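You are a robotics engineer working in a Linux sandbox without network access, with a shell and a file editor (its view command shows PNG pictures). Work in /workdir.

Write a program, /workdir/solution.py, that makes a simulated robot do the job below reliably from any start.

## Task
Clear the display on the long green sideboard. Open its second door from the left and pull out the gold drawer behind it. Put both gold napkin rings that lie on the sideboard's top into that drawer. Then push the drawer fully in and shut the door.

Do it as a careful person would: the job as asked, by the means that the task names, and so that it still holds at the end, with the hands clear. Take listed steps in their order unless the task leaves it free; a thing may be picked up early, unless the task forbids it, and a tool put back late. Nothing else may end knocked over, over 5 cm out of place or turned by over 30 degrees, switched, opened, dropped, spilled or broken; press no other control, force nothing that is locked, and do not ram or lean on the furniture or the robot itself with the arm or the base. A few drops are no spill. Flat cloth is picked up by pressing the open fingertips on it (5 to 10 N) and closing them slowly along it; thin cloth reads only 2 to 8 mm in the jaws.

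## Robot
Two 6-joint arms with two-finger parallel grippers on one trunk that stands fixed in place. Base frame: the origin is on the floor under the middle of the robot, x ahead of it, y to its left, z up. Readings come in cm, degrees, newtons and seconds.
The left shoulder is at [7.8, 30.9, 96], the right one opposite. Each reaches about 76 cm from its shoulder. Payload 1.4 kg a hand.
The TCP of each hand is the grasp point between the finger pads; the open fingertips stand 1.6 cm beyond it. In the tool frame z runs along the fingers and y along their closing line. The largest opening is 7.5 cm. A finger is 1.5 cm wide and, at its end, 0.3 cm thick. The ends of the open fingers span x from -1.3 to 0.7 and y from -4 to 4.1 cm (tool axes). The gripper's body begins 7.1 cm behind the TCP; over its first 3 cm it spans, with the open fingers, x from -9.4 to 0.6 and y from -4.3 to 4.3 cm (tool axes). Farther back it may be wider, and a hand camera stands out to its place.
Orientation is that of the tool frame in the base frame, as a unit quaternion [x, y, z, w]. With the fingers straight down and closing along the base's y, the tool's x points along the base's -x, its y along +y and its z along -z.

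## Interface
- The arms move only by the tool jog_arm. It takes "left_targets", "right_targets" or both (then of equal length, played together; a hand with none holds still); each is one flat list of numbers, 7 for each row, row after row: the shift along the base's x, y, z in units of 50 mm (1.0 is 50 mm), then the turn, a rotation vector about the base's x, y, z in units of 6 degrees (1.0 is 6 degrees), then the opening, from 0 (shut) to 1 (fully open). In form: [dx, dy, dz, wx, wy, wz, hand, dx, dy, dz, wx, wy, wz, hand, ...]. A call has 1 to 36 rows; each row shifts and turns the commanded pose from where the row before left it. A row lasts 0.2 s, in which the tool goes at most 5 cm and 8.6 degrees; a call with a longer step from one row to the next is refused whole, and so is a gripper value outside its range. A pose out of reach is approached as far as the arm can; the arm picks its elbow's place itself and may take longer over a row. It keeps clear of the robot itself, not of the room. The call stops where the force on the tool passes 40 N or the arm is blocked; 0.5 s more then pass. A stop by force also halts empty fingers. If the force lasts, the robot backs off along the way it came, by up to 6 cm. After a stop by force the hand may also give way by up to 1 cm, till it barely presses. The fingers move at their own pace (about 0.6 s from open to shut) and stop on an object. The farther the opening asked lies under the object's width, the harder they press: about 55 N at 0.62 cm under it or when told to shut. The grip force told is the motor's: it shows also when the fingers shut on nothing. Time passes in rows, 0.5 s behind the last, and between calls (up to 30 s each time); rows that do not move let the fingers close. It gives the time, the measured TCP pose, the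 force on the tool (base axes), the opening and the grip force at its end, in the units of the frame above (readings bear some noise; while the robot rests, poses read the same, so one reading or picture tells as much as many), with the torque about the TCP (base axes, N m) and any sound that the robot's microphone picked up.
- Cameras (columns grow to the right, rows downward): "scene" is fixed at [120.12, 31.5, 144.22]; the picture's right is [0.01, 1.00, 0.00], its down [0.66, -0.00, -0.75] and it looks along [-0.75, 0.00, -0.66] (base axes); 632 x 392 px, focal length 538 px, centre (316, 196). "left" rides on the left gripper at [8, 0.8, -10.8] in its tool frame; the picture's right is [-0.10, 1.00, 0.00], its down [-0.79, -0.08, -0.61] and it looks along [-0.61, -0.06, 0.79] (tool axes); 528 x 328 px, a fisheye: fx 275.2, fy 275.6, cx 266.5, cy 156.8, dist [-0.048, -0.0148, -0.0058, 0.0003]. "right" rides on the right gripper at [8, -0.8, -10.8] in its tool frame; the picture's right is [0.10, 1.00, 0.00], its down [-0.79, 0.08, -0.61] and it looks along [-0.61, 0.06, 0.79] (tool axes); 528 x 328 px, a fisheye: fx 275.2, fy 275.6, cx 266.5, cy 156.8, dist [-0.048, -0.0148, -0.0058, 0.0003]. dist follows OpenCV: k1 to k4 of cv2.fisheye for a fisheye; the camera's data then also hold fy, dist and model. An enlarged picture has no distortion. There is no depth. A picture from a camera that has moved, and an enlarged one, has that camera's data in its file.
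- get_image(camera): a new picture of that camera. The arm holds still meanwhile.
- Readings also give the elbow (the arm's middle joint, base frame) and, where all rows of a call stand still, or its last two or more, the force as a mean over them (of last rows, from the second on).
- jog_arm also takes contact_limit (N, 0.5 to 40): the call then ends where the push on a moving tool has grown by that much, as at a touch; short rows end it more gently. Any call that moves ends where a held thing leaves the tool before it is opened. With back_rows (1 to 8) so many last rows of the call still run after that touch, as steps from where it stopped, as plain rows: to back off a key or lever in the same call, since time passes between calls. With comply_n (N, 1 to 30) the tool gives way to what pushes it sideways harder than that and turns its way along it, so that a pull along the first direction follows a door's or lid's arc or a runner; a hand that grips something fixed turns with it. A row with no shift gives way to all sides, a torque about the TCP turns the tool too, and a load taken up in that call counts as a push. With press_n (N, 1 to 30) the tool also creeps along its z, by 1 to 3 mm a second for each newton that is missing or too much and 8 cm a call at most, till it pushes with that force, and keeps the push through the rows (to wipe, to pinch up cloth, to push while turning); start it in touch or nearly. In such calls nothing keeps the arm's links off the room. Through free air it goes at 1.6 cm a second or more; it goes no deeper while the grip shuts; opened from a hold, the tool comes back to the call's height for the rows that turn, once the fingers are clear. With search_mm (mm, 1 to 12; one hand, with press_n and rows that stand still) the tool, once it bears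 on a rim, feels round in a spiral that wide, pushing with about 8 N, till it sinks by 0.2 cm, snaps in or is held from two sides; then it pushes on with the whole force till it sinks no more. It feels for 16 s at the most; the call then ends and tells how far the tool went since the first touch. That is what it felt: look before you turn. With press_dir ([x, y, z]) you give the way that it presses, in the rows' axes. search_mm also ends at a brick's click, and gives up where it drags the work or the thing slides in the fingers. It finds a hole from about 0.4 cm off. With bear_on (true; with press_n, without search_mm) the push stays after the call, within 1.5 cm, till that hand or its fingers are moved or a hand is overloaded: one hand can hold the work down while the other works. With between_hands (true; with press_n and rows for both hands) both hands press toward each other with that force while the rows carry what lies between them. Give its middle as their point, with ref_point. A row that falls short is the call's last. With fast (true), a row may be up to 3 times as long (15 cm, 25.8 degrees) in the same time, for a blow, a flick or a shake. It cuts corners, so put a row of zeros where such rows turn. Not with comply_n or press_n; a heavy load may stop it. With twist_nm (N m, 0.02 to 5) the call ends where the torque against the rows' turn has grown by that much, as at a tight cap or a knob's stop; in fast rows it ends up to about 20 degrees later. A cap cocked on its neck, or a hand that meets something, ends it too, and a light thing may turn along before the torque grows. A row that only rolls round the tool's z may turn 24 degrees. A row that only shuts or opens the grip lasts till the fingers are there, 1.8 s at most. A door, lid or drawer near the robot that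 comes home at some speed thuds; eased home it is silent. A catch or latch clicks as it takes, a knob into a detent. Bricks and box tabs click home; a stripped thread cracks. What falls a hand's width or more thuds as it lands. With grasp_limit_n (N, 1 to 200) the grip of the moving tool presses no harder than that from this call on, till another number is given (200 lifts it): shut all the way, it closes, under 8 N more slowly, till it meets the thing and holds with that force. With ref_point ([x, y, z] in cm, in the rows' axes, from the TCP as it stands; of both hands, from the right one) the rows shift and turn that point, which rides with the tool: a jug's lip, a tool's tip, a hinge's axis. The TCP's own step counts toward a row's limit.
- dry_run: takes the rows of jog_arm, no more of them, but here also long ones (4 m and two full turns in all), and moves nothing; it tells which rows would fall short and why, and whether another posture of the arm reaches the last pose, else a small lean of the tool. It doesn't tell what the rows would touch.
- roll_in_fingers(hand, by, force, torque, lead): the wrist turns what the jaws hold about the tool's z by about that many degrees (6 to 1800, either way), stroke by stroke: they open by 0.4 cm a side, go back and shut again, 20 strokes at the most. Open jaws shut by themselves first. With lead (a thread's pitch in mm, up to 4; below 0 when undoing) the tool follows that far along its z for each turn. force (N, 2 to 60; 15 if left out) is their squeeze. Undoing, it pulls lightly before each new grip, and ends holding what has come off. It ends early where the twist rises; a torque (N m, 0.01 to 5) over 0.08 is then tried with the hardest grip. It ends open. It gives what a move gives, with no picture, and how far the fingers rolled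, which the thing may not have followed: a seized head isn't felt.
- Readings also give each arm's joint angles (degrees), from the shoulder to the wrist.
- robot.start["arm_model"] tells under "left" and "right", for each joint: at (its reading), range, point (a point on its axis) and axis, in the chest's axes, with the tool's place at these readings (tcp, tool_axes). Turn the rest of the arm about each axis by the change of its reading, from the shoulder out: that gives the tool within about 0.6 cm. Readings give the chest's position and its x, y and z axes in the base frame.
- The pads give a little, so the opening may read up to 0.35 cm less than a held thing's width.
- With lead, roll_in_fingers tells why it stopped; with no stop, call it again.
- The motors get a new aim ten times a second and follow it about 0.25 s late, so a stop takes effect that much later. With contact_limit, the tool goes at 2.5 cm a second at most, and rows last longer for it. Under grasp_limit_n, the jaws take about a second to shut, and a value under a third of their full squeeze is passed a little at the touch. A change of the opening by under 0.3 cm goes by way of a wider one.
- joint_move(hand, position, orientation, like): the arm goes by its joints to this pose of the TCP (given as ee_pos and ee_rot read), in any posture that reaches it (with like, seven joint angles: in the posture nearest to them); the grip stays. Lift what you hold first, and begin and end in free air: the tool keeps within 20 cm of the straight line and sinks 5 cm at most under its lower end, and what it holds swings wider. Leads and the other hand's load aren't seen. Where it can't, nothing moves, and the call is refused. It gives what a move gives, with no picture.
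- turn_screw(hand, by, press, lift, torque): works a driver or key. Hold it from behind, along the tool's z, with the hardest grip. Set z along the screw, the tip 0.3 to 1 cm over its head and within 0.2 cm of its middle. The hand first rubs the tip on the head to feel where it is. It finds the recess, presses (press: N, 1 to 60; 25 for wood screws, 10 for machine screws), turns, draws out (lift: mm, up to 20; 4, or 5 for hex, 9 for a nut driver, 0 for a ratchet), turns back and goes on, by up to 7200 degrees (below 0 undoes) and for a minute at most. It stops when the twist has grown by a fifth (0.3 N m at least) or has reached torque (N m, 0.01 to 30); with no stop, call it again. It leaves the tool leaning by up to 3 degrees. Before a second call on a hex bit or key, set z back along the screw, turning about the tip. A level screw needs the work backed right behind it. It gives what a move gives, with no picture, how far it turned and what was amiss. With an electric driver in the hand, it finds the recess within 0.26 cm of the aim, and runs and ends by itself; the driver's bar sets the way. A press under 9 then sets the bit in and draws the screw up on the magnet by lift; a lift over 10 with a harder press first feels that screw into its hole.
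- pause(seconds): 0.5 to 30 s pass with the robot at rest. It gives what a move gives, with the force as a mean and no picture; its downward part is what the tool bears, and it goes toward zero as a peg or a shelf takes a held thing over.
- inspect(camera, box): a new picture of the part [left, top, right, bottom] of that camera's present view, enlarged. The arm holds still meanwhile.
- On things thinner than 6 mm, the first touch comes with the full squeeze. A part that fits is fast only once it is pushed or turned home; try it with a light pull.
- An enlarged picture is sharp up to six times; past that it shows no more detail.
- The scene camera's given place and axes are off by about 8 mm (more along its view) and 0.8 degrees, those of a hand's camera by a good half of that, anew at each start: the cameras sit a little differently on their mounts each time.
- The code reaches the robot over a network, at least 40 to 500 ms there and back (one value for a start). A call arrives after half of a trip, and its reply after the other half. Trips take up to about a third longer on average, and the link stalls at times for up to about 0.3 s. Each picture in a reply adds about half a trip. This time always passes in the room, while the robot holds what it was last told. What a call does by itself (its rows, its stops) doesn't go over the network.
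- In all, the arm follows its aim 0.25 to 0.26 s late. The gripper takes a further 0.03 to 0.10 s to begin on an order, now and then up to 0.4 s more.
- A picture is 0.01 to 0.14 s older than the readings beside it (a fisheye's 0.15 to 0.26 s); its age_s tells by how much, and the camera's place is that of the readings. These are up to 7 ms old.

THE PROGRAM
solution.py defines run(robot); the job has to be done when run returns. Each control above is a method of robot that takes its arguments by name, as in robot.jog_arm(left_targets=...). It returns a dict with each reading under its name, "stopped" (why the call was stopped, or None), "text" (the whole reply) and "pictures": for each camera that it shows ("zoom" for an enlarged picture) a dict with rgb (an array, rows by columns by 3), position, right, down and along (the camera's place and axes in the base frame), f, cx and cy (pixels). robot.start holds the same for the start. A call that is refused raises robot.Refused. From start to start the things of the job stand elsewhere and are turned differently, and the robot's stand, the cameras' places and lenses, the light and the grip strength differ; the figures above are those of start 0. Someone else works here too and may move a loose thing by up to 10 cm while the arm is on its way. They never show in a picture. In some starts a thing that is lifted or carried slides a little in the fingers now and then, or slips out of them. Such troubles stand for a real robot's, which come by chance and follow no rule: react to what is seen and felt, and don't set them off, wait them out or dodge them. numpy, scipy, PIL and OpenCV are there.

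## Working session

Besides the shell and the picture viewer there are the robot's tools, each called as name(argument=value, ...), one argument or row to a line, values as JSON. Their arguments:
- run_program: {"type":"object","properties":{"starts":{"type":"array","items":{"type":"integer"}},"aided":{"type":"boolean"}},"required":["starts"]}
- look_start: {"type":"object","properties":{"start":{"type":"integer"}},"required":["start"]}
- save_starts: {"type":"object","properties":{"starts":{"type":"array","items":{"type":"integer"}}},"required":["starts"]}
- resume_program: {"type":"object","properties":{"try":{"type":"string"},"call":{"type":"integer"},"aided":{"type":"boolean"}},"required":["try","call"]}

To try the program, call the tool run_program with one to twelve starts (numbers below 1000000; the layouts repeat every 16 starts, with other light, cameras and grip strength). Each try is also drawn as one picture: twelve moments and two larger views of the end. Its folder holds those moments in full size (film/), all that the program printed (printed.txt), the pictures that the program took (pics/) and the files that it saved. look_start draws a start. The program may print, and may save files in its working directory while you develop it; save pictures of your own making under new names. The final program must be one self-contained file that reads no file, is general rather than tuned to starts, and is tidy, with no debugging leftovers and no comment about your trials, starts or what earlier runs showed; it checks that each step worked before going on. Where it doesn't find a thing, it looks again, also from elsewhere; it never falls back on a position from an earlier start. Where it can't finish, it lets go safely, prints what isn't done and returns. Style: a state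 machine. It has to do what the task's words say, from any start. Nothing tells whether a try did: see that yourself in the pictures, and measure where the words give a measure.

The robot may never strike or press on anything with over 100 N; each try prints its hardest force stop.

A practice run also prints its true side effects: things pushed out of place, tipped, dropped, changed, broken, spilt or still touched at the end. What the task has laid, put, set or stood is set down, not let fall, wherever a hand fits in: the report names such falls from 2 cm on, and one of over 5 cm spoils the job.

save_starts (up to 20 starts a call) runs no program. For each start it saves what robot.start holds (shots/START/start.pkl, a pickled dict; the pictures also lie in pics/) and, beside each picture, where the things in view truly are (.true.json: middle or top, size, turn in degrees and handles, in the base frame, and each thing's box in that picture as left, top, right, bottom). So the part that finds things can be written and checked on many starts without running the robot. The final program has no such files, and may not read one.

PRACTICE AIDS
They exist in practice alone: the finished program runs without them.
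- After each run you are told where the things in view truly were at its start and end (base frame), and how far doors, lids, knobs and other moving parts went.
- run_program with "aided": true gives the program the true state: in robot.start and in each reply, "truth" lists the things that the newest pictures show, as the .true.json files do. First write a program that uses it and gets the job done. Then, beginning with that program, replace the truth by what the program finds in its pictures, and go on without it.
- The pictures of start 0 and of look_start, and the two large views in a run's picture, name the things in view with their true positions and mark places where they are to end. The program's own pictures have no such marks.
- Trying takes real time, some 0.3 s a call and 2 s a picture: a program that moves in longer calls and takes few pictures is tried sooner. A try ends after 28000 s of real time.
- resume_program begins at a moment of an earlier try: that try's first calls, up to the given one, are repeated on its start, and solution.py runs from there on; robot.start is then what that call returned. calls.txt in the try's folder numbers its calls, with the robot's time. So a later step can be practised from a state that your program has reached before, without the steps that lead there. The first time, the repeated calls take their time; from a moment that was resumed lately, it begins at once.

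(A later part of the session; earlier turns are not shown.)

View /workdir/v/a.png

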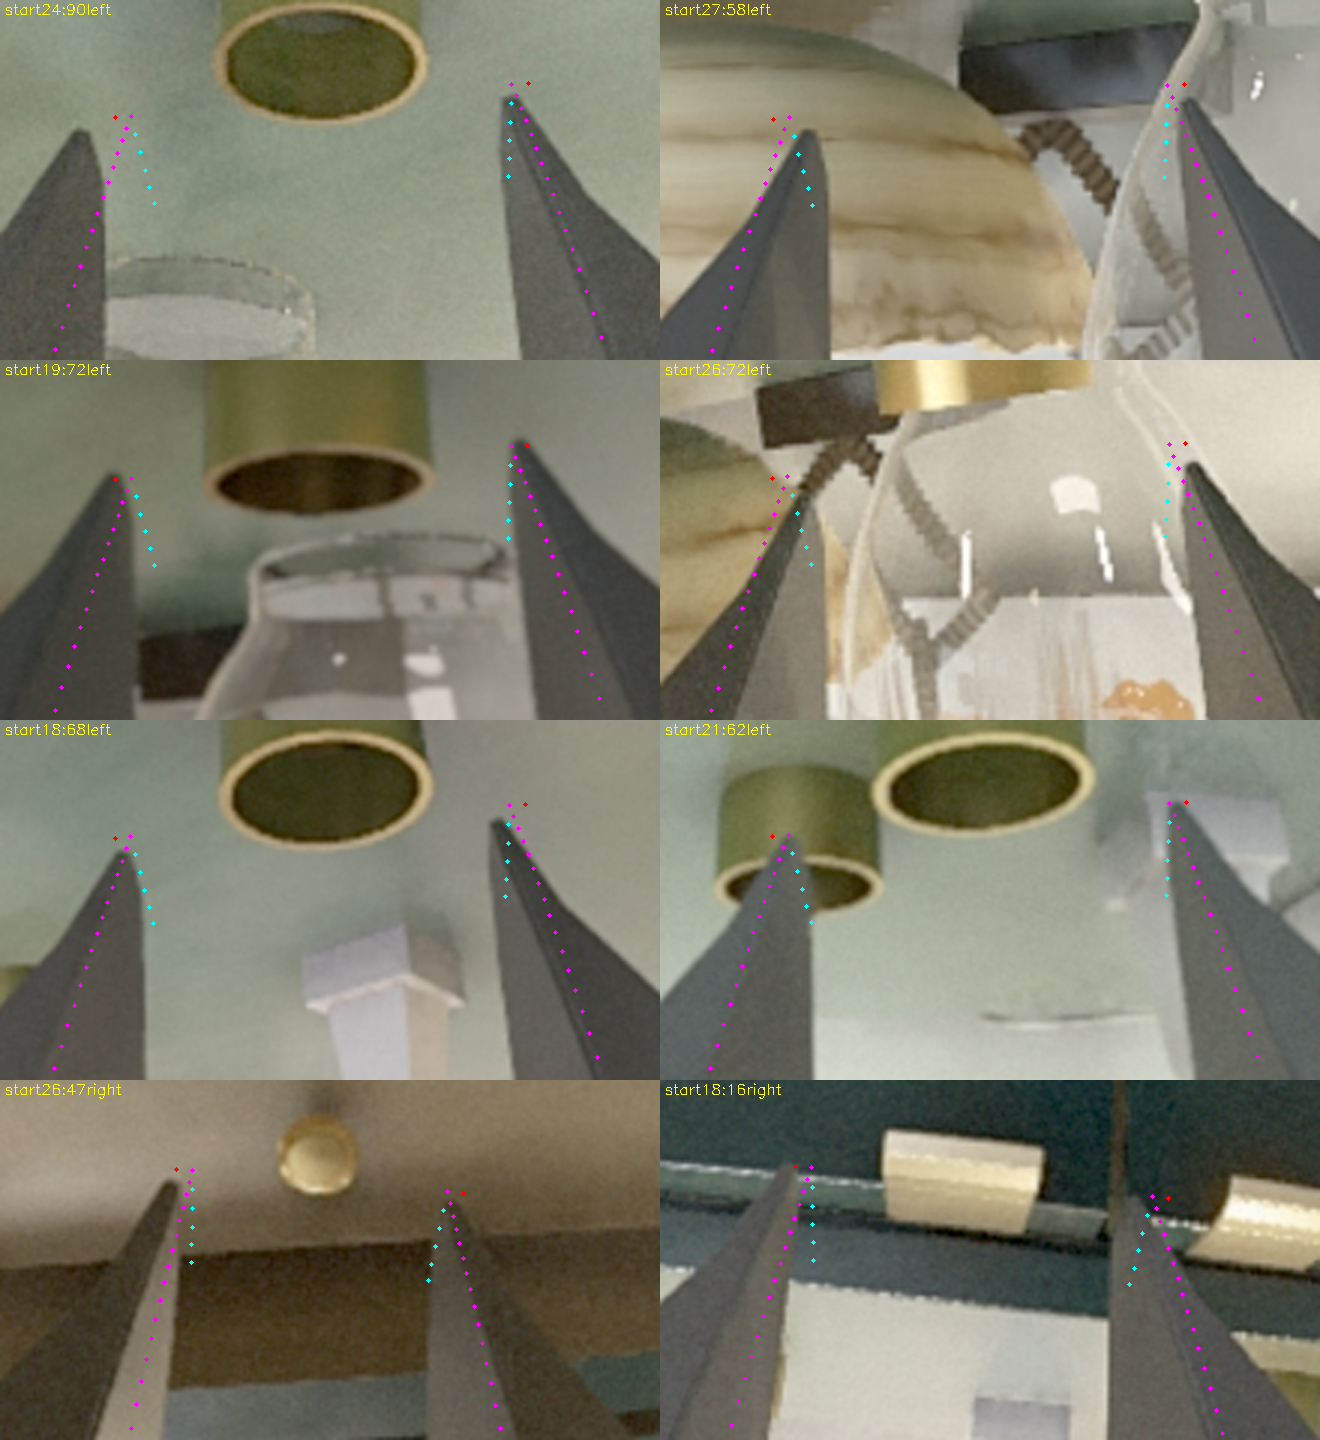

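```bash
cd /workdir && wc -l src/* && cat src/a_head.py src/b_arm.py
```

```text
  220 src/a_head.py
  263 src/b_arm.py
  227 src/c_eyes.py
  162 src/c_view.py
  540 src/d_job.py
 1412 total
"""Put the two napkin rings into the drawer behind the sideboard's second door, and shut both.

Lengths are in cm and angles in degrees. The sideboard's frame (u, n, z) has its origin on the
floor under the second door's pull, u along the front toward that door's hinge and n into the
sideboard. The frame, the door's angle, the knob and the loose things are found in pictures;
only the build of the furniture and of the robot is given here.
"""
from collections import Counter, namedtuple
from contextlib import contextmanager, suppress

import cv2
import numpy as np
from scipy import ndimage
from scipy.spatial.transform import Rotation

UP = np.array([0.0, 0.0, 1.0])

# The sideboard, in its own frame.
TOP_Z, TOP_EDGE_N = 76.0, 3.1
DOOR_TOP_Z, DOOR_FRONT_N, DOOR_BACK_N, DOOR_END_U = 73.9, 1.25, 3.05, -3.55
HINGE = np.array([46.8, 2.0, 0.0])
PULL, PULL_WIDTH, PULL_SPACING = np.array([0.0, 1.3, 74.0]), 3.5, 7.6
KNOB, KNOB_RADIUS = np.array([20.65, 5.1, 66.8]), 0.9
DRAWER_U, DRAWER_FRONT_N, DRAWER_FLOOR_Z, DRAWER_RIM_Z = (-1.9, 43.3), 6.55, 64.0, 70.1
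RING_RADIUS, RING_HEIGHT, RING_COUNT = 2.2, 2.5, 2

# The arms. Joints: heading, shoulder, elbow (0 is straight), wrist pitch, wrist bend, roll.
SHOULDER_Z, SHOULDER_OUT, UPPER_ARM, FOREARM, WRIST_LINK = 96.0, 2.0, 26.4, 25.23, 7.39
ELBOW_OFFSET = 13.77
WRIST_TO_TCP = np.array([4.4, 0.0, 16.64])
JOINT_LOW = np.array([-148.0, -88.0, 0.0, -88.0, -88.0, -118.0])
JOINT_HIGH = np.array([148.0, 118.0, 161.0, 88.0, 88.0, 118.0])
FULL_OPENING = 7.5
CAMERA, CLEAR_SIGHT = np.array([8.0, 0.0, -10.8]), np.array([-0.31, 0.0, 0.95])    # tool frame

Ring = namedtuple("Ring", "centre axis")


class Trouble(Exception):
    """A step did not work out; the state machine decides whether to try it again."""


# ---------------------------------------------------------------- geometry

def unit(v):
    return v / np.linalg.norm(v, axis=-1, keepdims=True)


def dot(a, b):
    return (a * b).sum(-1)


def vectors(*parts):
    return np.stack(np.broadcast_arrays(*parts), -1).astype(float)


def heading(yaw):
    return vectors(np.cos(np.radians(yaw)), np.sin(np.radians(yaw)), 0.0)


def turned(v, yaw):
    """The vector v turned about the vertical."""
    v = np.asarray(v, float)
    return v[..., :1] * heading(yaw) + v[..., 1:2] * heading(np.add(yaw, 90.0)) + v[..., 2:] * UP


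def aim(yaw, tilt):
    """Tool axes with level jaws and the fingers leaning from straight down toward yaw."""
    tilt = np.radians(tilt)
    x = turned(vectors(-np.cos(tilt), 0.0, -np.sin(tilt)), yaw)
    z = turned(vectors(np.sin(tilt), 0.0, -np.cos(tilt)), yaw)
    return np.stack([x, np.cross(z, x), z], -1)


def grid(*axes):
    """Every combination of the given values, as one flat array for each axis."""
    return [a.ravel().astype(float) for a in np.meshgrid(*axes, indexing="ij")]


@contextmanager
def supposing(thing, **values):
    """Give some attributes other values while a move is planned."""
    before = {name: getattr(thing, name) for name in values}
    vars(thing).update(values)
    try:
        yield
    finally:
        vars(thing).update(before)


def turn_between(start, end):
    return np.degrees(Rotation.from_matrix(end @ start.T).as_rotvec())


def half_height(axis):
    """How far a ring with this axis reaches below its centre."""
    rise = np.minimum(np.abs(axis[..., 2]), 1.0)
    return RING_HEIGHT / 2 * rise + RING_RADIUS * np.sqrt(1 - rise ** 2)


def gap_between(a, b):
    return np.linalg.norm((a - b)[..., :2], axis=-1)


class Room:
    """What is known of the furniture and the things on it."""

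    def __init__(self):
        self.origin, self.yaw = None, 0.0
        self.door, self.drawer = 0.0, 0.0
        self.knob = KNOB.copy()
        self.rings, self.stowed = [], []             # still to be picked up; set down in the drawer
        self.ornaments, self.coasters = [], []       # all of them in the base frame

    def point(self, local):
        return self.origin + turned(local, self.yaw)

    def local(self, point):
        return turned(point - self.origin, -self.yaw)

    def shift(self, by):
        """Put right a first estimate of the origin, and of what was seen along with it."""
        self.origin = self.origin + by
        self.rings = [Ring(centre + by, axis) for centre, axis in self.rings]
        self.ornaments = [centre + by for centre in self.ornaments]

    def on_door(self, local, angle):
        """Where a point of the shut door goes when the door stands at this angle."""
        return self.point(HINGE + turned(np.asarray(local, float) - HINGE, angle))

    def knob_at(self, drawn):
        return self.point(self.knob - vectors(0.0, drawn, 0.0))

    def drawer_middle(self):
        return self.point([np.mean(DRAWER_U), (DRAWER_FRONT_N - self.drawer + TOP_EDGE_N) / 2, DRAWER_FLOOR_Z + 1])

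    def floor_under(self, point):
        return TOP_Z if point[2] > DRAWER_RIM_Z + 2 and self.local(point)[1] > TOP_EDGE_N - 1 else DRAWER_FLOOR_Z

    def on_floor(self, ring):
        """The ring at the height at which it must truly lie."""
        return Ring(np.r_[ring.centre[:2], self.floor_under(ring.centre) + half_height(ring.axis)], ring.axis)

    def in_sight(self, eye, point):
        """Whether nothing but loose things stands between the eye and the point."""
        far = np.linalg.norm(eye - point, axis=-1, keepdims=True)
        steps = np.minimum(np.r_[np.arange(1.5, 22.0, 0.7), np.arange(22.0, 80.0, 3.0)], far)
        line = point[..., None, :] + steps[..., None] * unit(eye - point)[..., None, :]
        fixed = [s for s in self.solids() if s[0] not in ("ring", "coaster", "ornament", "knob", "pull")]
        return distances(line, fixed).min((-1, -2)) > 0

    def solids(self):
        """Upright rounded boxes: (name, x, y, yaw, half sizes in x and y, rounding, bottom, top)."""
        found = [("robot", 6, 0, 0, 12, 42, 0, 78, 86), ("robot", -1, 0, 0, 0, 0, 3.5, 86, 200),
                 ("robot", 6, 0, 0, 0, 0, 8, 0, 78)]
        if self.origin is None:
            return found

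        def box(name, u, n, z, rounding=0.0, angle=0.0):
            x, y, _ = self.on_door([np.mean(u), np.mean(n), 0.0], angle)
            found.append((name, x, y, self.yaw + angle, np.ptp(u) / 2, np.ptp(n) / 2, rounding, *z))

        front, face = (DOOR_FRONT_N, DOOR_BACK_N), DRAWER_FRONT_N - self.drawer
        walls = (DRAWER_FLOOR_Z - 0.6, DRAWER_RIM_Z)
        box("top", (-56, 152), (TOP_EDGE_N, 50), (72, TOP_Z))
        box("carcass", (-56, 152), (DRAWER_FRONT_N + 1, 50), (0, 72))
        box("other doors", (-56, DOOR_END_U), front, (22, DOOR_TOP_Z))
        box("other doors", (48, 152), front, (22, DOOR_TOP_Z))
        box("other pull", -PULL_SPACING + np.array([-0.5, 0.5]) * PULL_WIDTH, (-0.5, 2), (73.3, 74.1))
        box("door", (DOOR_END_U, 47.8), front, (22, DOOR_TOP_Z), angle=self.door)
        box("pull", np.array([-0.5, 0.5]) * PULL_WIDTH, (-0.5, 2), (73.3, 74.1), angle=self.door)
        box("drawer", DRAWER_U, (face, face + 1), walls)
        box("drawer", (DRAWER_U[0], DRAWER_U[0] + 1), (face, 9), walls)
        box("drawer", (DRAWER_U[1] - 1, DRAWER_U[1]), (face, 9), walls)
        box("drawer floor", DRAWER_U, (face, 9), (walls[0], DRAWER_FLOOR_Z))
        box("knob", [self.knob[0]], (face - 1, face), self.knob[2] + np.array([-1, 1]), KNOB_RADIUS)
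        box("lamp", (-32, -19), (20.5, 33), (TOP_Z, 160))
        box("lamp", [-25.5], [27], (121, 160), 21)
        box("vase", [25], [30], (TOP_Z, 120), 12.5)
        box("bowl", (50, 85), [27], (TOP_Z + 6, 90), 17)
        box("bowl", (54, 81), [27], (TOP_Z, 90), 14)
        for (x, y, z), axis in self.rings + self.stowed:
            found.append(("ring", x, y, 0, 0, 0, RING_RADIUS, z - half_height(axis), z + half_height(axis)))
        for x, y, _ in self.coasters:
            found.append(("coaster", x, y, 0, 0, 0, 4.8, DRAWER_FLOOR_Z, DRAWER_FLOOR_Z + 0.8))
        for x, y, _ in self.ornaments:
            found.append(("ornament", x, y, self.yaw, 2.3, 2.3, 0.3, TOP_Z, TOP_Z + 2.5))
            found.append(("ornament", x, y, 0, 0, 0, 2.3, TOP_Z, TOP_Z + 9))
        return found


def distances(points, solids):
    """The signed distance from each point to each solid."""
    x, y, yaw, half_x, half_y, rounding, bottom, top = np.array([s[1:] for s in solids], np.float32).T
    points = points.astype(np.float32)
    dx, dy, z = points[..., :1] - x, points[..., 1:2] - y, points[..., 2:]
    cos, sin = np.cos(np.radians(yaw)), np.sin(np.radians(yaw))

    def combine(a, b):
        outside = np.sqrt(np.maximum(a, 0) ** 2 + np.maximum(b, 0) ** 2)
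        return outside + np.minimum(np.maximum(a, b), 0)

    level = combine(np.abs(dx * cos + dy * sin) - half_x, np.abs(dy * cos - dx * sin) - half_y)
    return combine(level - rounding, np.maximum(bottom - z, z - top))


def finger_spheres(opening, spacing=1.18):
    """Spheres (x, y, z, radius) in the tool frame that fill both fingers."""
    z = np.arange(1.3, -7.0, -spacing)
    radius = np.interp(z, [-7.0, 1.3], [1.4, 0.3])
    back = np.interp(z, [-7.0, -5.6, -4.2, 1.3], [-9.4, -7.6, -5.6, -1.3])
    return np.concatenate([vectors(x, side * (opening / 2 + radius), z, radius)
                           for side in (-1, 1) for x in (0.7 - radius, back + radius)])


def hand_spheres(opening, side):
    body = [(x, y, -8.8, 2.0) for x in (-1.4, -7.4) for y in (-2.6, 2.6)]
    motors = [(-4.4, 0.0, -12.0, 3.2), (-4.4, 0.0, -16.6, 3.5)]
    camera = [(8.8, 0.8 * side, -11.8, 1.8), (5.6, 0.8 * side, -12.0, 0.9), (2.4, 0.8 * side, -12.0, 0.9)]
    return np.concatenate([finger_spheres(opening), body, motors, camera])


# ---------------------------------------------------------------- arms

class Arm:
    """One arm: its kinematics, the planning of its moves and the calls that carry them out."""

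    def __init__(self, robot, room, name):
        self.robot, self.room, self.name = robot, room, name
        self.side = 1 if name == "left" else -1
        self.foot = np.array([6.0, 30.0 * self.side, SHOULDER_Z])
        self.home = np.array([10.0 if self.side > 0 else -55.0, -10.0, 102.0, 72.0, 0.0, 0.0])
        self.other, self.parked = None, False
        self.random = np.random.default_rng(0)
        self.read(robot.start)
        self.opening = self.width
        self.forget_command()

    # kinematics

    def solve(self, position, axes):
        """Joint angles for tool poses; the elbow's is negative where a pose is out of reach."""
        wrist = position - axes @ WRIST_TO_TCP - self.foot
        yaw = np.degrees(np.arctan2(wrist[..., 1], wrist[..., 0]))
        out, across = heading(yaw), heading(yaw + 90)
        x, z = axes[..., 0], axes[..., 2]
        bend = np.clip(dot(z, across), -0.9999, 0.9999)
        link = unit(z - bend[..., None] * across + 1e-9)
        level_x = np.cross(across, link)
        roll = np.degrees(np.arctan2(dot(x, np.cross(z, level_x)), dot(x, level_x)))
        joint = wrist - WRIST_LINK * link
        reach, rise = dot(joint, out) - SHOULDER_OUT, joint[..., 2]
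        cos = (reach ** 2 + rise ** 2 - UPPER_ARM ** 2 - FOREARM ** 2) / (2 * UPPER_ARM * FOREARM)
        elbow = np.arccos(np.clip(cos, -1, 1))
        shoulder = np.degrees(np.arctan2(reach, rise) - np.arctan2(
            FOREARM * np.sin(elbow), UPPER_ARM + FOREARM * np.cos(elbow)))
        elbow = np.degrees(elbow) - 100 * np.maximum(cos - 1, 0)
        pitch = np.degrees(np.arctan2(dot(link, out), link[..., 2])) % 360
        return vectors(yaw, shoulder, elbow, pitch - shoulder - elbow - ELBOW_OFFSET,
                       np.degrees(np.arcsin(bend)), roll)

    def place(self, joints):
        """The tool's position and axes, and spheres that fill the arm's links."""
        yaw, shoulder, elbow, pitch, bend, roll = np.moveaxis(joints, -1, 0)
        out, across = heading(yaw), heading(yaw + 90)

        def mix(a, b, angle):
            angle = np.radians(angle)[..., None]
            return a * np.cos(angle) + b * np.sin(angle)

        start = self.foot + SHOULDER_OUT * out
        middle = start + UPPER_ARM * mix(UP, out, shoulder)
        end = middle + FOREARM * mix(UP, out, shoulder + elbow)
        link = mix(UP, out, shoulder + elbow + pitch + ELBOW_OFFSET)
        wrist, level_x, z = end + WRIST_LINK * link, np.cross(across, link), mix(link, across, bend)
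        x = mix(level_x, np.cross(z, level_x), roll)
        axes = np.stack([x, np.cross(z, x), z], -1)
        links = [start + (middle - start) * t for t in (0.5, 0.75, 1.0)]
        links += [middle + (end - middle) * t for t in (0.25, 0.5, 0.75, 1.0)] + [wrist - 4 * level_x]
        return wrist + axes @ WRIST_TO_TCP, axes, np.stack(links, -2)

    def spheres(self, joints, opening):
        position, axes, links = self.place(joints)
        hand = hand_spheres(opening, self.side)
        centres = position[..., None, :] + hand[:, :3] @ np.swapaxes(axes, -1, -2)
        return np.concatenate([centres, links], -2), np.r_[hand[:, 3], np.full(links.shape[-2], 3.8)]

    @property
    def joints(self):
        return self.solve(self.position, self.axes)

    def bearing(self, point):
        offset = point - self.foot
        return np.degrees(np.arctan2(offset[..., 1], offset[..., 0]))

    # planning

    def clearance(self, joints, opening, other_joints, touch=()):
        """The least gap to anything; the fingers' front half may meet what touch names."""
        centres, radii = self.spheres(joints, opening)
        others = zip(*(part[-13:] for part in self.other.spheres(other_joints, 0.0)))
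        solids = self.room.solids() + [("arm", x, y, 0, 0, 0, r + 2, z - r - 2, z + r + 2)
                                       for (x, y, z), r in others]
        gaps = distances(centres, solids) - radii[:, None].astype(np.float32)
        front = np.flatnonzero(finger_spheres(opening)[:, 2] > -3.5)
        for k, solid in enumerate(solids):
            if solid[0] in touch:
                gaps[..., front, k] = np.inf
        return gaps.min((-1, -2))

    def strain(self, position, axes, opening, touch=()):
        """A cost for each pose that grows near joint limits and obstacles; inf if it is unusable."""
        joints = self.solve(position, axes)
        margin = np.minimum(joints - JOINT_LOW, JOINT_HIGH - joints)
        usable = (margin > [3, 3, 8, 3, 8, 3]).all(-1)
        cost = np.full(usable.shape, np.inf)
        if usable.any():
            gap = self.clearance(joints[usable], opening, self.other.home, touch)
            limits = (np.maximum([15, 15, 35, 15, 30, 15] - margin[usable], 0) ** 2).sum(-1) / 150
            cost[usable] = np.where(gap > 0.2, limits + np.maximum(3.0 - gap, 0) ** 2, np.inf)
        return cost

    def route(self, goal, opening):
        """A smooth way through free air to these joint angles, as tool poses."""
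        start = self.joints
        t = np.linspace(0, 1, 33)
        line = start + t[:, None] * (goal - start)
        waves = np.sin(np.pi * t[:, None] * [1, 2, 3])
        ends = self.clearance(line[[0, -1]], opening, self.other.joints)
        wanted = np.minimum(5.0, np.minimum(ends[0] + 25 * t, ends[1] + 25 * (1 - t)))

        def judge(bows):
            ways = line + waves @ bows
            gaps = self.clearance(ways, opening, self.other.joints)
            beyond = np.maximum(np.maximum(JOINT_LOW + 5 - ways, ways - JOINT_HIGH + 5), 0)
            length = np.linalg.norm(np.diff(ways, axis=1) * [1, 1, 1, 0.5, 0.5, 0.3], axis=-1).sum(1)
            lack = np.maximum(wanted - gaps, 0)
            return length + 6 * (lack ** 2).sum(1) + 3 * beyond.sum((1, 2)), lack.max(1), gaps.min(1)

        bow = np.zeros((3, 6))
        _, lack, gap = (value[0] for value in judge(bow[None]))
        for spread in (20, 20, 14, 14, 10, 10, 7, 7, 5, 5, 3, 3):
            if lack < 0.5:
                break
            bows = bow + self.random.normal(size=(40, 3, 6)) * spread * [[1.0], [0.5], [0.3]]
            bows[0] = bow
            cost, lacks, gaps = judge(bows)
            bow, lack, gap = (value[cost.argmin()] for value in (bows, lacks, gaps))
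        if gap < min(1.0, ends.min() - 0.5):
            raise Trouble(f"the {self.name} arm has no free way")
        return self.place(line + waves @ bow)[:2]

    # moving

    def read(self, reply):
        self.position = np.array(reply[self.name + "_ee_pos"], float)
        self.axes = Rotation.from_quat(reply[self.name + "_ee_rot"]).as_matrix()
        self.force = np.array(reply[self.name + "_contact_force"], float)
        self.width = reply[self.name + "_width"]

    def forget_command(self):
        self.command, self.command_axes = self.position.copy(), self.axes.copy()
        self.trim = np.zeros(3)

    def send(self, rows, **options):
        """Play rows of (shift, turn); gives the reason if the robot stopped them."""
        for first in range(0, len(rows), 36):
            part = rows[first:first + 36]
            flat = [float(v) for shift, turn in part
                    for v in (*shift / 5, *turn / 6, min(self.opening / FULL_OPENING, 1.0))]
            try:
                reply = self.robot.jog_arm(**{self.name + "_targets": flat}, **options)
            except self.robot.Refused as refusal:
                raise Trouble(f"a move was refused ({refusal})")
            self.read(reply)
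            self.other.read(reply)
            for shift, turn in part:
                self.command = self.command + shift
                self.command_axes = Rotation.from_rotvec(np.radians(turn)).as_matrix() @ self.command_axes
            astray = np.linalg.norm(self.position - self.command) > 5
            if reply["stopped"] or astray or "now the measured" in reply["text"] or "out of reach" in reply["text"]:
                self.forget_command()
                return reply["stopped"] or "fell short"
        return None

    def follow(self, positions, axes, speed=12.0, **options):
        """Take the tool through these poses at so many cm a second."""
        positions = np.vstack([self.command, np.reshape(positions, (-1, 3)) + self.trim])
        turns = Rotation.from_matrix(np.concatenate(
            [self.command_axes[None], np.broadcast_to(axes, (len(positions) - 1, 3, 3))]))
        swings = (turns[1:] * turns[:-1].inv()).as_rotvec()
        need = np.maximum(np.linalg.norm(np.diff(positions, axis=0), axis=1) / (0.2 * speed),
                          np.degrees(np.linalg.norm(swings, axis=1)) / min(7.0, 2.0 + 0.4 * speed))
        clock = np.r_[0.0, np.cumsum(need + 1e-6)]
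        at = np.interp(np.linspace(0, clock[-1], int(np.ceil(clock[-1])) + 1), clock, np.arange(len(clock)))
        leg = np.minimum(at.astype(int), len(swings) - 1)
        share = (at - leg)[:, None]
        places = positions[leg] + share * (positions[leg + 1] - positions[leg])
        poses = Rotation.from_rotvec(share * swings[leg]) * turns[leg]
        self.parked = False
        return self.send(list(zip(np.diff(places, axis=0),
                                  np.degrees((poses[1:] * poses[:-1].inv()).as_rotvec()))), **options)

    def move(self, positions, axes=None, speed=12.0, **options):
        """Like follow, for a move on which nothing should be met."""
        stopped = self.follow(positions, self.command_axes if axes is None else axes, speed, **options)
        nearly = np.linalg.norm(self.position - np.reshape(positions, (-1, 3))[-1]) < 2.5
        if stopped and not (stopped == "fell short" and nearly):
            raise Trouble(f"the {self.name} arm was stopped ({stopped})")

    def settle(self, position, within=0.3, tries=3):
        """Make up for the joints' give until the tool is read at this place."""
        for _ in range(tries):
            miss = position - self.position
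            if np.linalg.norm(miss) < within:
                break
            self.trim = np.clip(self.command - position + 0.9 * miss, -2.5, 2.5)
            self.move(position, speed=6.0)

    def grip(self, opening):
        self.opening = opening
        self.send([(np.zeros(3), np.zeros(3))] * 3)
        return self.width

    def retreat(self):
        """Draw the tool out of a tight place, along the straight way that is freest."""
        if self.clearance(self.joints, self.opening, self.other.joints) > 2.5:
            return
        back, inward = -self.axes[:, 2], -heading(self.bearing(self.position))
        ways = 7.0 * unit(np.array([back, back + UP, UP, 3 * UP + inward, UP + inward]))
        joints = self.solve(self.position + ways[:, None] * np.array([[0.3], [0.6], [1.0]]), self.axes)
        beyond = np.maximum(np.maximum(JOINT_LOW + 3 - joints, joints - JOINT_HIGH + 3), 0).sum((1, 2))
        gaps = np.minimum(self.clearance(joints, self.opening, self.other.joints), 4.0).sum(1)
        self.trim = np.zeros(3)
        self.follow(self.position + ways[(gaps - beyond).argmax()], self.axes, 6.0)

    def travel(self, position, axes, opening):
        """Go through free air to a pose, with the other arm out of the way."""
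        self.other.park()
        self.go(self.solve(position, axes), opening)

    def go(self, joints, opening):
        positions, axes = self.route(joints, max(opening, self.opening))
        self.opening = opening
        fading = np.linspace(1, 0, len(positions))[:, None] * (self.command - self.position)
        self.trim = np.zeros(3)
        self.move((positions + fading)[1:], axes[1:], speed=18.0)

    def park(self):
        """Fold the arm over its own side of the trunk."""
        if not self.parked:
            self.go(self.home, self.opening)
            self.parked = True


def cheapest_chain(costs, joints, stiffness):
    """One option for each step, with the least sum of costs and changes of posture.

    The chain ends early where no option of a step can be used. Gives the options and the sum.
    """
    total, links, kept = None, [], []
    for cost, posture in zip(costs, joints):
        options = np.argsort(cost)[:400]
        options = options[np.isfinite(cost[options])]
        if not len(options):
            break
        if total is None:
            total = cost[options]
        else:
            change = ((posture[options][:, None] - before[None]) ** 2).sum(-1)
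            through = total + np.where(change < 40.0 ** 2, stiffness * change, np.inf)
            if not np.isfinite(through).any():
                break
            links.append(through.argmin(1))
            total = through.min(1) + cost[options]
        kept.append(options)
        before = posture[options]
    if total is None:
        return [], np.inf
    chain = [total.argmin()]
    for link in reversed(links):
        chain.insert(0, link[chain[0]])
    return [options[k] for options, k in zip(kept, chain)], total.min()
```

```bash
cd /workdir && cat src/c_view.py src/c_eyes.py
```

```text
# ---------------------------------------------------------------- pictures

class View:
    """A picture with its camera's data, and the features that things are told apart by."""

    def __init__(self, picture, shift=0.0):
        self.position = np.array(picture["position"], float) + shift
        self.axes = np.array([picture[key] for key in ("right", "down", "along")], float).T
        self.focal = np.array([picture["f"], picture.get("fy", picture["f"])])
        self.centre = np.array([picture["cx"], picture["cy"]])
        self.lens = picture["dist"] if picture.get("model") == "fisheye" else None
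        logs = cv2.GaussianBlur(np.log(np.asarray(picture["rgb"], np.float32) + 8), (0, 0), 0.8)
        red, green, blue = np.moveaxis(logs, -1, 0)
        self.light = (red + green) / 2
        self.gold = self.light - blue
        self.pale = (red + blue) / 2 - green + 0.1 * self.light

    def project(self, points):
        x, y, z = np.moveaxis((points - self.position) @ self.axes, -1, 0)
        off = np.hypot(x, y) + 1e-9
        angle = np.minimum(np.arctan2(off, z), 1.45)
        if self.lens is None:
            radius = np.tan(angle)
        else:
            radius = np.where(angle < 1.0, angle * np.polyval([*self.lens[::-1], 1.0], angle ** 2), 9.0)
        return self.centre + self.focal * vectors(x, y) * (radius / off)[..., None]

    def frame(self, point):
        """Rows: two directions across the line of sight to the point, and that line."""
        sight = unit(point - self.position)
        across = unit(np.cross(self.axes[:, 1], sight))
        return np.stack([across, np.cross(sight, across), sight], -2)

    def at_height(self, point, z):
        """The point slid along its line of sight to this height."""
        return self.position + (point - self.position) * (z - self.position[2]) / (point[2] - self.position[2])

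    def angle_between(self, a, b):
        return np.arccos(unit(a - self.position) @ unit(b - self.position))

    def sample(self, image, points):
        return pixel_values(image, self.project(points))

    def blobs(self, image, centres, radius, least, most=6):
        """The centres at which a thing of this radius stands out in the image, strongest first."""
        around = circle(radius, 12)[:, :2] @ self.frame(centres)[:, :2]
        core, middle, outside = (self.sample(image, centres[:, None] + size * around) for size in (0.25, 0.55, 1.5))
        contrast = np.nan_to_num((core + middle).mean(1) / 2 - np.sort(outside, 1)[:, 7])
        found = []
        while len(found) < most and contrast.max() > least:
            found.append(centres[contrast.argmax()])
            apart = np.linalg.norm((centres - found[-1]) @ self.frame(found[-1])[:2].T, axis=1)
            contrast[apart < 1.3 * radius] = 0.0
        return found

    def outline(self, shape, count=48):
        """Points along the silhouette of a convex shape, and its outward normals in the picture."""
        pixels = self.project(shape)
        hull = cv2.convexHull(pixels.astype(np.float32), returnPoints=False)[:, 0]
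        loop = np.r_[hull, hull[0]]
        sides = np.diff(pixels[loop], axis=0) + 1e-9
        length = np.r_[0.0, np.cumsum(np.linalg.norm(sides, axis=1))]
        at = (np.arange(count) + 0.5) / count * length[-1]
        points = vectors(*(np.interp(at, length, shape[loop, k]) for k in range(3)))
        return points, unit(sides[np.searchsorted(length, at) - 1])[:, ::-1] * [1, -1]

    def fit(self, image, shapes, reach, contrast, depth=0.15):
        """The shift that lays the shapes' outlines on a fall of the image's value, and how well (0 to 1).

        It is sought within reach across the line of sight, and within that share of the range along it.
        """
        shift = np.zeros(3)
        steps = vectors(*grid(np.linspace(-1, 1, 9), np.linspace(-1, 1, 9), np.linspace(-1, 1, 5 if depth else 1)))
        for level in range(5):
            points, normals = map(np.concatenate, zip(*(self.outline(shape + shift) for shape in shapes)))
            middle = points.mean(0)
            distance = np.linalg.norm(middle - self.position)
            span = np.array([reach, reach, depth * distance]) * np.array([0.45, 0.45, 0.55]) ** level
            shifts = (steps * span) @ self.frame(middle)
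            pixels = self.project(points + shifts[:, None])
            gap = normals * max(1.5, self.focal[0] / distance * max(span[0] / 4, 0.1))
            fall = np.nan_to_num(pixel_values(image, pixels - gap) - pixel_values(image, pixels + gap))
            scores = np.tanh(fall / contrast).mean(1)
            shift += shifts[scores.argmax()]
        return shift, scores.max()


def pixel_values(image, pixels):
    return ndimage.map_coordinates(image, [pixels[..., 1], pixels[..., 0]], order=1, cval=np.nan)


def circle(radius, count=24):
    return radius * heading(np.arange(count) * 360.0 / count)


def patch(reach, step):
    side = np.arange(-reach, reach + step / 2, step)
    return vectors(*grid(side, side), 0.0)


def pull_shape(u):
    profile = [(3.05, 74.1), (0.8, 74.1), (0.0, 73.9), (-0.45, 73.5), (-0.45, 73.3), (3.05, 73.9)]
    return np.array([(u + side * PULL_WIDTH / 2, n, z) for side in (-1, 1) for n, z in profile])


def ring_shape(axis):
    """The part of a ring that shows its colour; its very rim blends with what lies behind."""
    across = Rotation.align_vectors([axis], [UP])[0].apply(circle(RING_RADIUS))
    return 0.94 * np.concatenate([across + end * RING_HEIGHT * axis for end in (-0.5, 0.5)])


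def ball_shape(radius):
    return np.concatenate([circle(radius * np.cos(a)) + radius * np.sin(a) * UP for a in np.linspace(-1.45, 1.45, 12)])


def obelisk_shape():
    return np.array([(x * half, y * half, z) for z, half in ((0.0, 2.2), (1.0, 2.2), (7.8, 0.8), (9.0, 0.05))
                     for x in (-1, 1) for y in (-1, 1)])


def pull_pairs(view):
    """Where two bright pulls seem to stand side by side on dark doors, as (origin, yaw)."""
    cell = 0.5
    x, y = np.meshgrid(np.arange(-20, 105, cell), np.arange(-115, 115, cell), indexing="ij")
    places = vectors(x, y, DOOR_TOP_Z)
    light, gold = (cv2.GaussianBlur(view.sample(image, places), (5, 5), 1.0) for image in (view.light, view.gold))
    spots = np.argwhere(light - ndimage.minimum_filter(np.nan_to_num(light, nan=9.0), 13) > 0.7)
    spots = spots[gold[tuple(spots.T)] > np.nanmedian(gold)]
    pulls = [(0.0, 1.3, 0), (-PULL_SPACING, 1.3, 0)]
    doors = [(u, n, 0) for u in (4.0, -PULL_SPACING / 2, -PULL_SPACING - 4) for n in (1.0, -2.0)]
    doors += [(0.0, -2.5, 0), (-PULL_SPACING, -2.5, 0)]
    tops = [(u, 10.0, 0) for u in (-15, -4, 8)]
    yaws = np.arange(0.0, 360.0, 7.5)
    strength = np.zeros((len(yaws), len(spots)))
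    for k, yaw in enumerate(yaws):
        cells = spots[:, None] + turned(np.array(pulls + doors + tops) - pulls[0], yaw)[:, :2] / cell
        values = np.nan_to_num(pixel_values(light.T, cells), nan=np.nanmedian(light))
        dark = values[:, 2:10].max(1)
        strength[k] = np.minimum(values[:, :2].min(1) - dark, 2 * (np.median(values[:, 10:], 1) - dark))
    found = []
    while len(found) < 3 and len(spots) and strength.max() > 0.3:
        k, best = np.unravel_index(strength.argmax(), strength.shape)
        origin = places[tuple(spots[best])] * [1, 1, 0] - turned(pulls[0], yaws[k])
        found.append((origin, yaws[k]))
        strength[:, np.linalg.norm(spots - spots[best], axis=1) * cell < 12] = 0.0
    return found


def fit_edge(view, origin, yaw, sweep):
    """The heading of the top's front edge, sought within sweep of yaw, and how well it shows (0 to 1)."""
    u, offset, spread = np.arange(-50.0, 100.0, 1.5), 0.0, 2.0
    for _ in range(4):
        turns, offsets = grid(np.linspace(-sweep, sweep, 17), np.linspace(-spread, spread, 13))
        top, front = (view.sample(view.light, origin + turned(
            vectors(u, TOP_EDGE_N + offset + offsets[:, None] + side * max(spread / 3, 0.4), TOP_Z),
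            yaw + turns[:, None])) for side in (1, -1))
        scores = np.nan_to_num(np.tanh((top - front) / 0.6)).sum(1)
        best = scores.argmax()
        yaw, offset, sweep, spread = yaw + turns[best], offset + offsets[best], sweep / 3, spread / 2.5
    return yaw, scores[best] / max(np.isfinite(top[best]).sum(), 20)


class Eyes:
    """Takes pictures and finds the things of the job in them."""

    def __init__(self, robot, room, arms):
        self.robot, self.room, self.arms = robot, room, arms
        self.scene_origin = None

    # taking pictures

    def view(self, camera):
        """A new picture. The scene camera is put right by where it saw the sideboard's origin."""
        self.robot.pause(seconds=0.5)
        picture = self.robot.get_image(camera=camera)["pictures"][camera]
        known = camera == "scene" and self.scene_origin is not None
        return View(picture, self.room.origin - self.scene_origin if known else 0.0)

    def look_at(self, point, facing=None):
        """Bring a hand's camera over the point, if it can be done looking the way that facing gives."""
        swing, tilt, distance = grid(np.arange(-75, 76, 15), np.arange(0, 51, 10), [24, 29, 35])
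        plans = []
        for arm in self.arms:
            yaw = arm.bearing(point) + swing
            axes = aim(yaw, tilt)
            eye = point - distance[:, None] * (axes @ CLEAR_SIGHT)
            position = eye - axes @ CAMERA
            cost = np.where(self.room.in_sight(eye, point), arm.strain(position, axes, FULL_OPENING), np.inf)
            cost += (tilt / 15) ** 2 + ((distance - 29) / 6) ** 2 + 6 * arm.parked
            cost += np.linalg.norm(arm.solve(position, axes) - arm.joints, axis=1) / 40
            if facing is not None:
                cost += 5 * (1 - np.cos(np.radians(yaw - facing)))
            plans.append((cost.min(), arm, position[cost.argmin()], axes[cost.argmin()]))
        cost, arm, position, axes = min(plans, key=lambda plan: plan[0])
        if not np.isfinite(cost):
            raise Trouble("no camera can be brought to look there")
        arm.travel(position, axes, FULL_OPENING)
        return self.view(arm.name)

    def looks_at(self, points, facing=None):
        for point in points:
            try:
                yield self.look_at(point, facing)
            except Trouble:
                continue

    def viewpoints(self):
        """Pictures of the top and the drawer from ever more places, the handiest first."""
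        room = self.room
        for arm in self.arms:
            if not arm.parked:
                yield self.view(arm.name)
        yield self.view("scene")
        for arm in self.arms:
            arm.park()
        yield self.view("scene")
        middle, along = room.drawer_middle(), heading(room.yaw)
        yield from self.looks_at([middle, *room.point([(u, 13.0, TOP_Z + 1) for u in (12, -10, 32)]),
                                  middle - 15 * along, middle + 15 * along,
                                  *room.point([(u, 26.0, TOP_Z + 1) for u in (0, -15)])], room.yaw + 90)

    # the furniture

    def fit_pull(self, view, origin, yaw, u=0.0):
        """Where the origin would have to be for a pull to lie as it is seen, and how well it shows."""
        shift, score = view.fit(view.light, [origin + turned(pull_shape(u), yaw)], 1.2, 0.5, 0.0)
        middle = turned(PULL + [u, 0, 0], yaw)
        return view.at_height(origin + middle + shift, PULL[2]) - middle, score

    def find_front(self, camera):
        """Find the sideboard by the edge of its top and its leftmost pair of pulls."""
        view, fronts = self.view(camera), []
        for origin, yaw in pull_pairs(view):
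            yaw, edge = fit_edge(view, origin, yaw, 12.0)
            (origin, second), (again, first) = (self.fit_pull(view, origin, yaw, u) for u in (0.0, -PULL_SPACING))
            near = min(gap_between(arm.foot, origin) for arm in self.arms) < 85
            if near and edge > 0.35 and min(first, second) > 0.65 and gap_between(origin, again) < 1.5:
                fronts.append((dot(origin, heading(yaw)), (origin + again) / 2, yaw))
        if fronts:
            _, self.room.origin, self.room.yaw = min(fronts, key=lambda front: front[0])
            self.scene_origin = self.room.origin if camera == "scene" else None
        return bool(fronts)

    def measure_pulls(self, arm):
        """How far the door's pull lies, to this hand, from where it was thought to be.

        Its range is told by how far from the first door's pull it shows.
        """
        room, view = self.room, self.view(arm.name)
        pulls = np.array([room.on_door(PULL, room.door), room.point(PULL - [PULL_SPACING, 0, 0])])
        shapes = room.on_door(pull_shape(0.0), room.door), room.point(pull_shape(-PULL_SPACING))
        fits = []
        for seed in view.blobs(view.light, pulls[0] + patch(7.0, 0.4) @ view.frame(pulls[0]), 1.6, 0.2, most=4):
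            shifts, scores = zip(*(view.fit(view.light, [shape + seed - pulls[0]], 1.4, 0.8, 0.2) for shape in shapes))
            fits.append((min(scores), pulls + seed - pulls[0] + shifts))
        score, seen = max(fits, key=lambda fit: fit[0], default=(0.0, None))
        if score < 0.55:
            raise Trouble("the door's pull is not seen")
        scale = view.angle_between(*(pulls - pulls[0] + seen[0])) / view.angle_between(*seen)
        return view.position + scale * (seen[0] - view.position) - pulls[0]

    def door_angle(self, view):
        """The door's angle by its pull, against the first door's pull where that shows; None if not seen."""
        room = self.room
        origin, yaw = room.origin, room.yaw
        first = room.point(PULL - [PULL_SPACING, 0, 0])
        for seed in view.blobs(view.light, first + patch(3.2, 0.4), 1.7, 0.3, most=1):
            seen, score = self.fit_pull(view, origin + seed - first, yaw, -PULL_SPACING)
            seen_yaw, edge = fit_edge(view, seen, yaw, 6.0)
            if score > 0.7 and edge > 0.35:
                origin, yaw = seen + turned([-PULL_SPACING, 0, 0], yaw) + turned([PULL_SPACING, 0, 0], seen_yaw), seen_yaw
        with supposing(room, origin=origin, yaw=yaw):
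            def angle_of(point):
                u, n, _ = room.local(point) - HINGE
                return np.degrees(np.arctan2(-n, -u) - np.arctan2(HINGE[1] - PULL[1], HINGE[0]))

            angles, outward = grid(np.arange(-2.0, 103.0, 0.5), np.arange(-3.0, 3.1, 0.5))
            fits = []
            for seed in view.blobs(view.light, room.on_door(PULL + vectors(outward, 0, 0), angles), 1.7, 0.08):
                facing = yaw + angle_of(seed)
                seen, score = self.fit_pull(view, seed - turned(PULL, facing), facing)
                pull = seen + turned(PULL, facing)
                if score > 0.5:
                    fits.append((score, angle_of(pull)))
        return max(fits)[1] if fits else None

    def measure_door(self):
        """The door's angle, looked for first where the door is thought to be."""
        room = self.room
        guesses = [room.door] + sorted([5.0, 25.0, 45.0, 65.0, 85.0], key=lambda angle: abs(angle - room.door))
        for view in self.looks_at(room.on_door(PULL, np.array(guesses))):
            angle = self.door_angle(view)
            if angle is not None:
                return angle
        raise Trouble("the door is not seen")

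    def measure_knob(self, arm):
        """Where the drawer's knob is to this hand, in the sideboard's frame."""
        view, knob = self.view(arm.name), self.room.knob_at(self.room.drawer)
        fits = []
        places = knob + patch(4.0, 0.25) @ view.frame(knob)
        for seed in view.blobs(view.gold + 0.5 * view.light, places, KNOB_RADIUS, 0.02, most=4):
            shift, score = view.fit(view.gold, [seed + ball_shape(KNOB_RADIUS + 0.03)], 0.5, 0.2)
            fits.append((score - 0.04 * np.linalg.norm(seed + shift - knob), seed + shift))
        score, knob = max(fits, key=lambda fit: fit[0], default=(0.0, None))
        if score < 0.5:
            raise Trouble("the drawer's knob is not seen")
        return self.room.local(knob)

    # loose things

    def top_places(self, height):
        room = self.room
        places = room.point(vectors(*grid(np.arange(-35, 50, 0.8), np.arange(TOP_EDGE_N, 36, 0.8)), TOP_Z + height))
        return places[distances(places, [s for s in room.solids() if s[0] in ("lamp", "bowl")]).min(1) > 1]

    def drawer_places(self, height):
        u, n = grid(np.arange(*DRAWER_U, 0.8), np.arange(DRAWER_FRONT_N - self.room.drawer + 1, 14, 0.8))
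        return self.room.point(vectors(u, n, DRAWER_FLOOR_Z + height))

    def fit_ring(self, view, seed):
        """The ring at this place, flat or, where a hand's camera shows so, on its side; with its score."""
        close = view.lens is not None
        shift, score = view.fit(view.gold, [seed + ring_shape(UP)], 1.0, 0.3, 0.15 * close)
        best = score, Ring(seed + shift, UP)
        if close and 0.35 < score:
            yaw = 90.0
            for turns in (np.arange(-90, 90, 30), (-10, 0, 10)):
                fits = [(*view.fit(view.gold, [seed + shift + ring_shape(heading(yaw + turn))], 0.6, 0.3), yaw + turn)
                        for turn in turns]
                more, lying, yaw = max(fits, key=lambda fit: fit[1])
            if lying > score + 0.03:
                best = lying, Ring(seed + shift + more, heading(yaw))
        return best

    def rings_at(self, view, seeds, floor):
        """The rings that are seen at these places on a floor, as they lie to the camera."""
        rings = []
        for score, ring in sorted((self.fit_ring(view, seed) for seed in seeds[:4]), key=lambda fit: -fit[0]):
            height = floor + half_height(ring.axis)
            if view.lens is None:
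                ring = Ring(view.at_height(ring.centre, height), UP)
            if score > 0.55 and abs(ring.centre[2] - height) < 3.5 and all(
                    gap_between(ring.centre, other.centre) > 2.4 for other in rings):
                rings.append(ring)
        return rings

    def rings_among(self, view, places):
        seeds = view.blobs(view.gold, places, RING_RADIUS, 0.12, most=8)
        seeds = [seed for seed in seeds if self.room.in_sight(view.position, seed + UP)]
        return self.rings_at(view, seeds, places[0, 2] - RING_HEIGHT / 2)

    def measure_ring(self, arm, ring):
        """The ring as it lies to this hand, or None if it is no longer there."""
        room, view = self.room, self.view(arm.name)
        seeds = view.blobs(view.gold, ring.centre + patch(3.5, 0.35) @ view.frame(ring.centre), RING_RADIUS, 0.1, most=2)
        near = [seen for seen in self.rings_at(view, seeds, room.floor_under(ring.centre))
                if gap_between(seen.centre, ring.centre) < 4.0]
        self.note_ornament(view)
        return min(near, key=lambda seen: gap_between(seen.centre, ring.centre), default=None)

    def note_ornament(self, view):
        room, fits = self.room, []
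        for seed in view.blobs(view.pale, self.top_places(2.5), 2.6, 0.02, most=5):
            shape = seed - 2.5 * UP + turned(obelisk_shape(), room.yaw)
            shift, score = view.fit(view.pale, [shape], 1.5, 0.06, 0.0)
            if score > 0.65 and room.in_sight(view.position, seed):
                fits.append((score, view.at_height(seed + shift, seed[2])))
        if fits:
            room.ornaments = [max(fits, key=lambda fit: fit[0])[1]]

    def note_coasters(self, view):
        room = self.room
        for seed in view.blobs(view.pale, self.drawer_places(0.8), 4.0, 0.03, most=3):
            shift, score = view.fit(view.light, [seed + circle(4.6)], 1.5, 0.4, 0.0)
            if score > 0.5 and room.in_sight(view.position, seed):
                seed = view.at_height(seed + shift, seed[2])
                room.coasters = [other for other in room.coasters if gap_between(other, seed) > 7] + [seed]

    def survey(self, view):
        """The rings that the view shows on the top and in the drawer; notes the other loose things too."""
        self.note_ornament(view)
        on_top = self.rings_among(view, self.top_places(RING_HEIGHT / 2))
        if self.room.drawer < 10:
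            return on_top, []
        self.note_coasters(view)
        return on_top, self.rings_among(view, self.drawer_places(RING_HEIGHT / 2))
```

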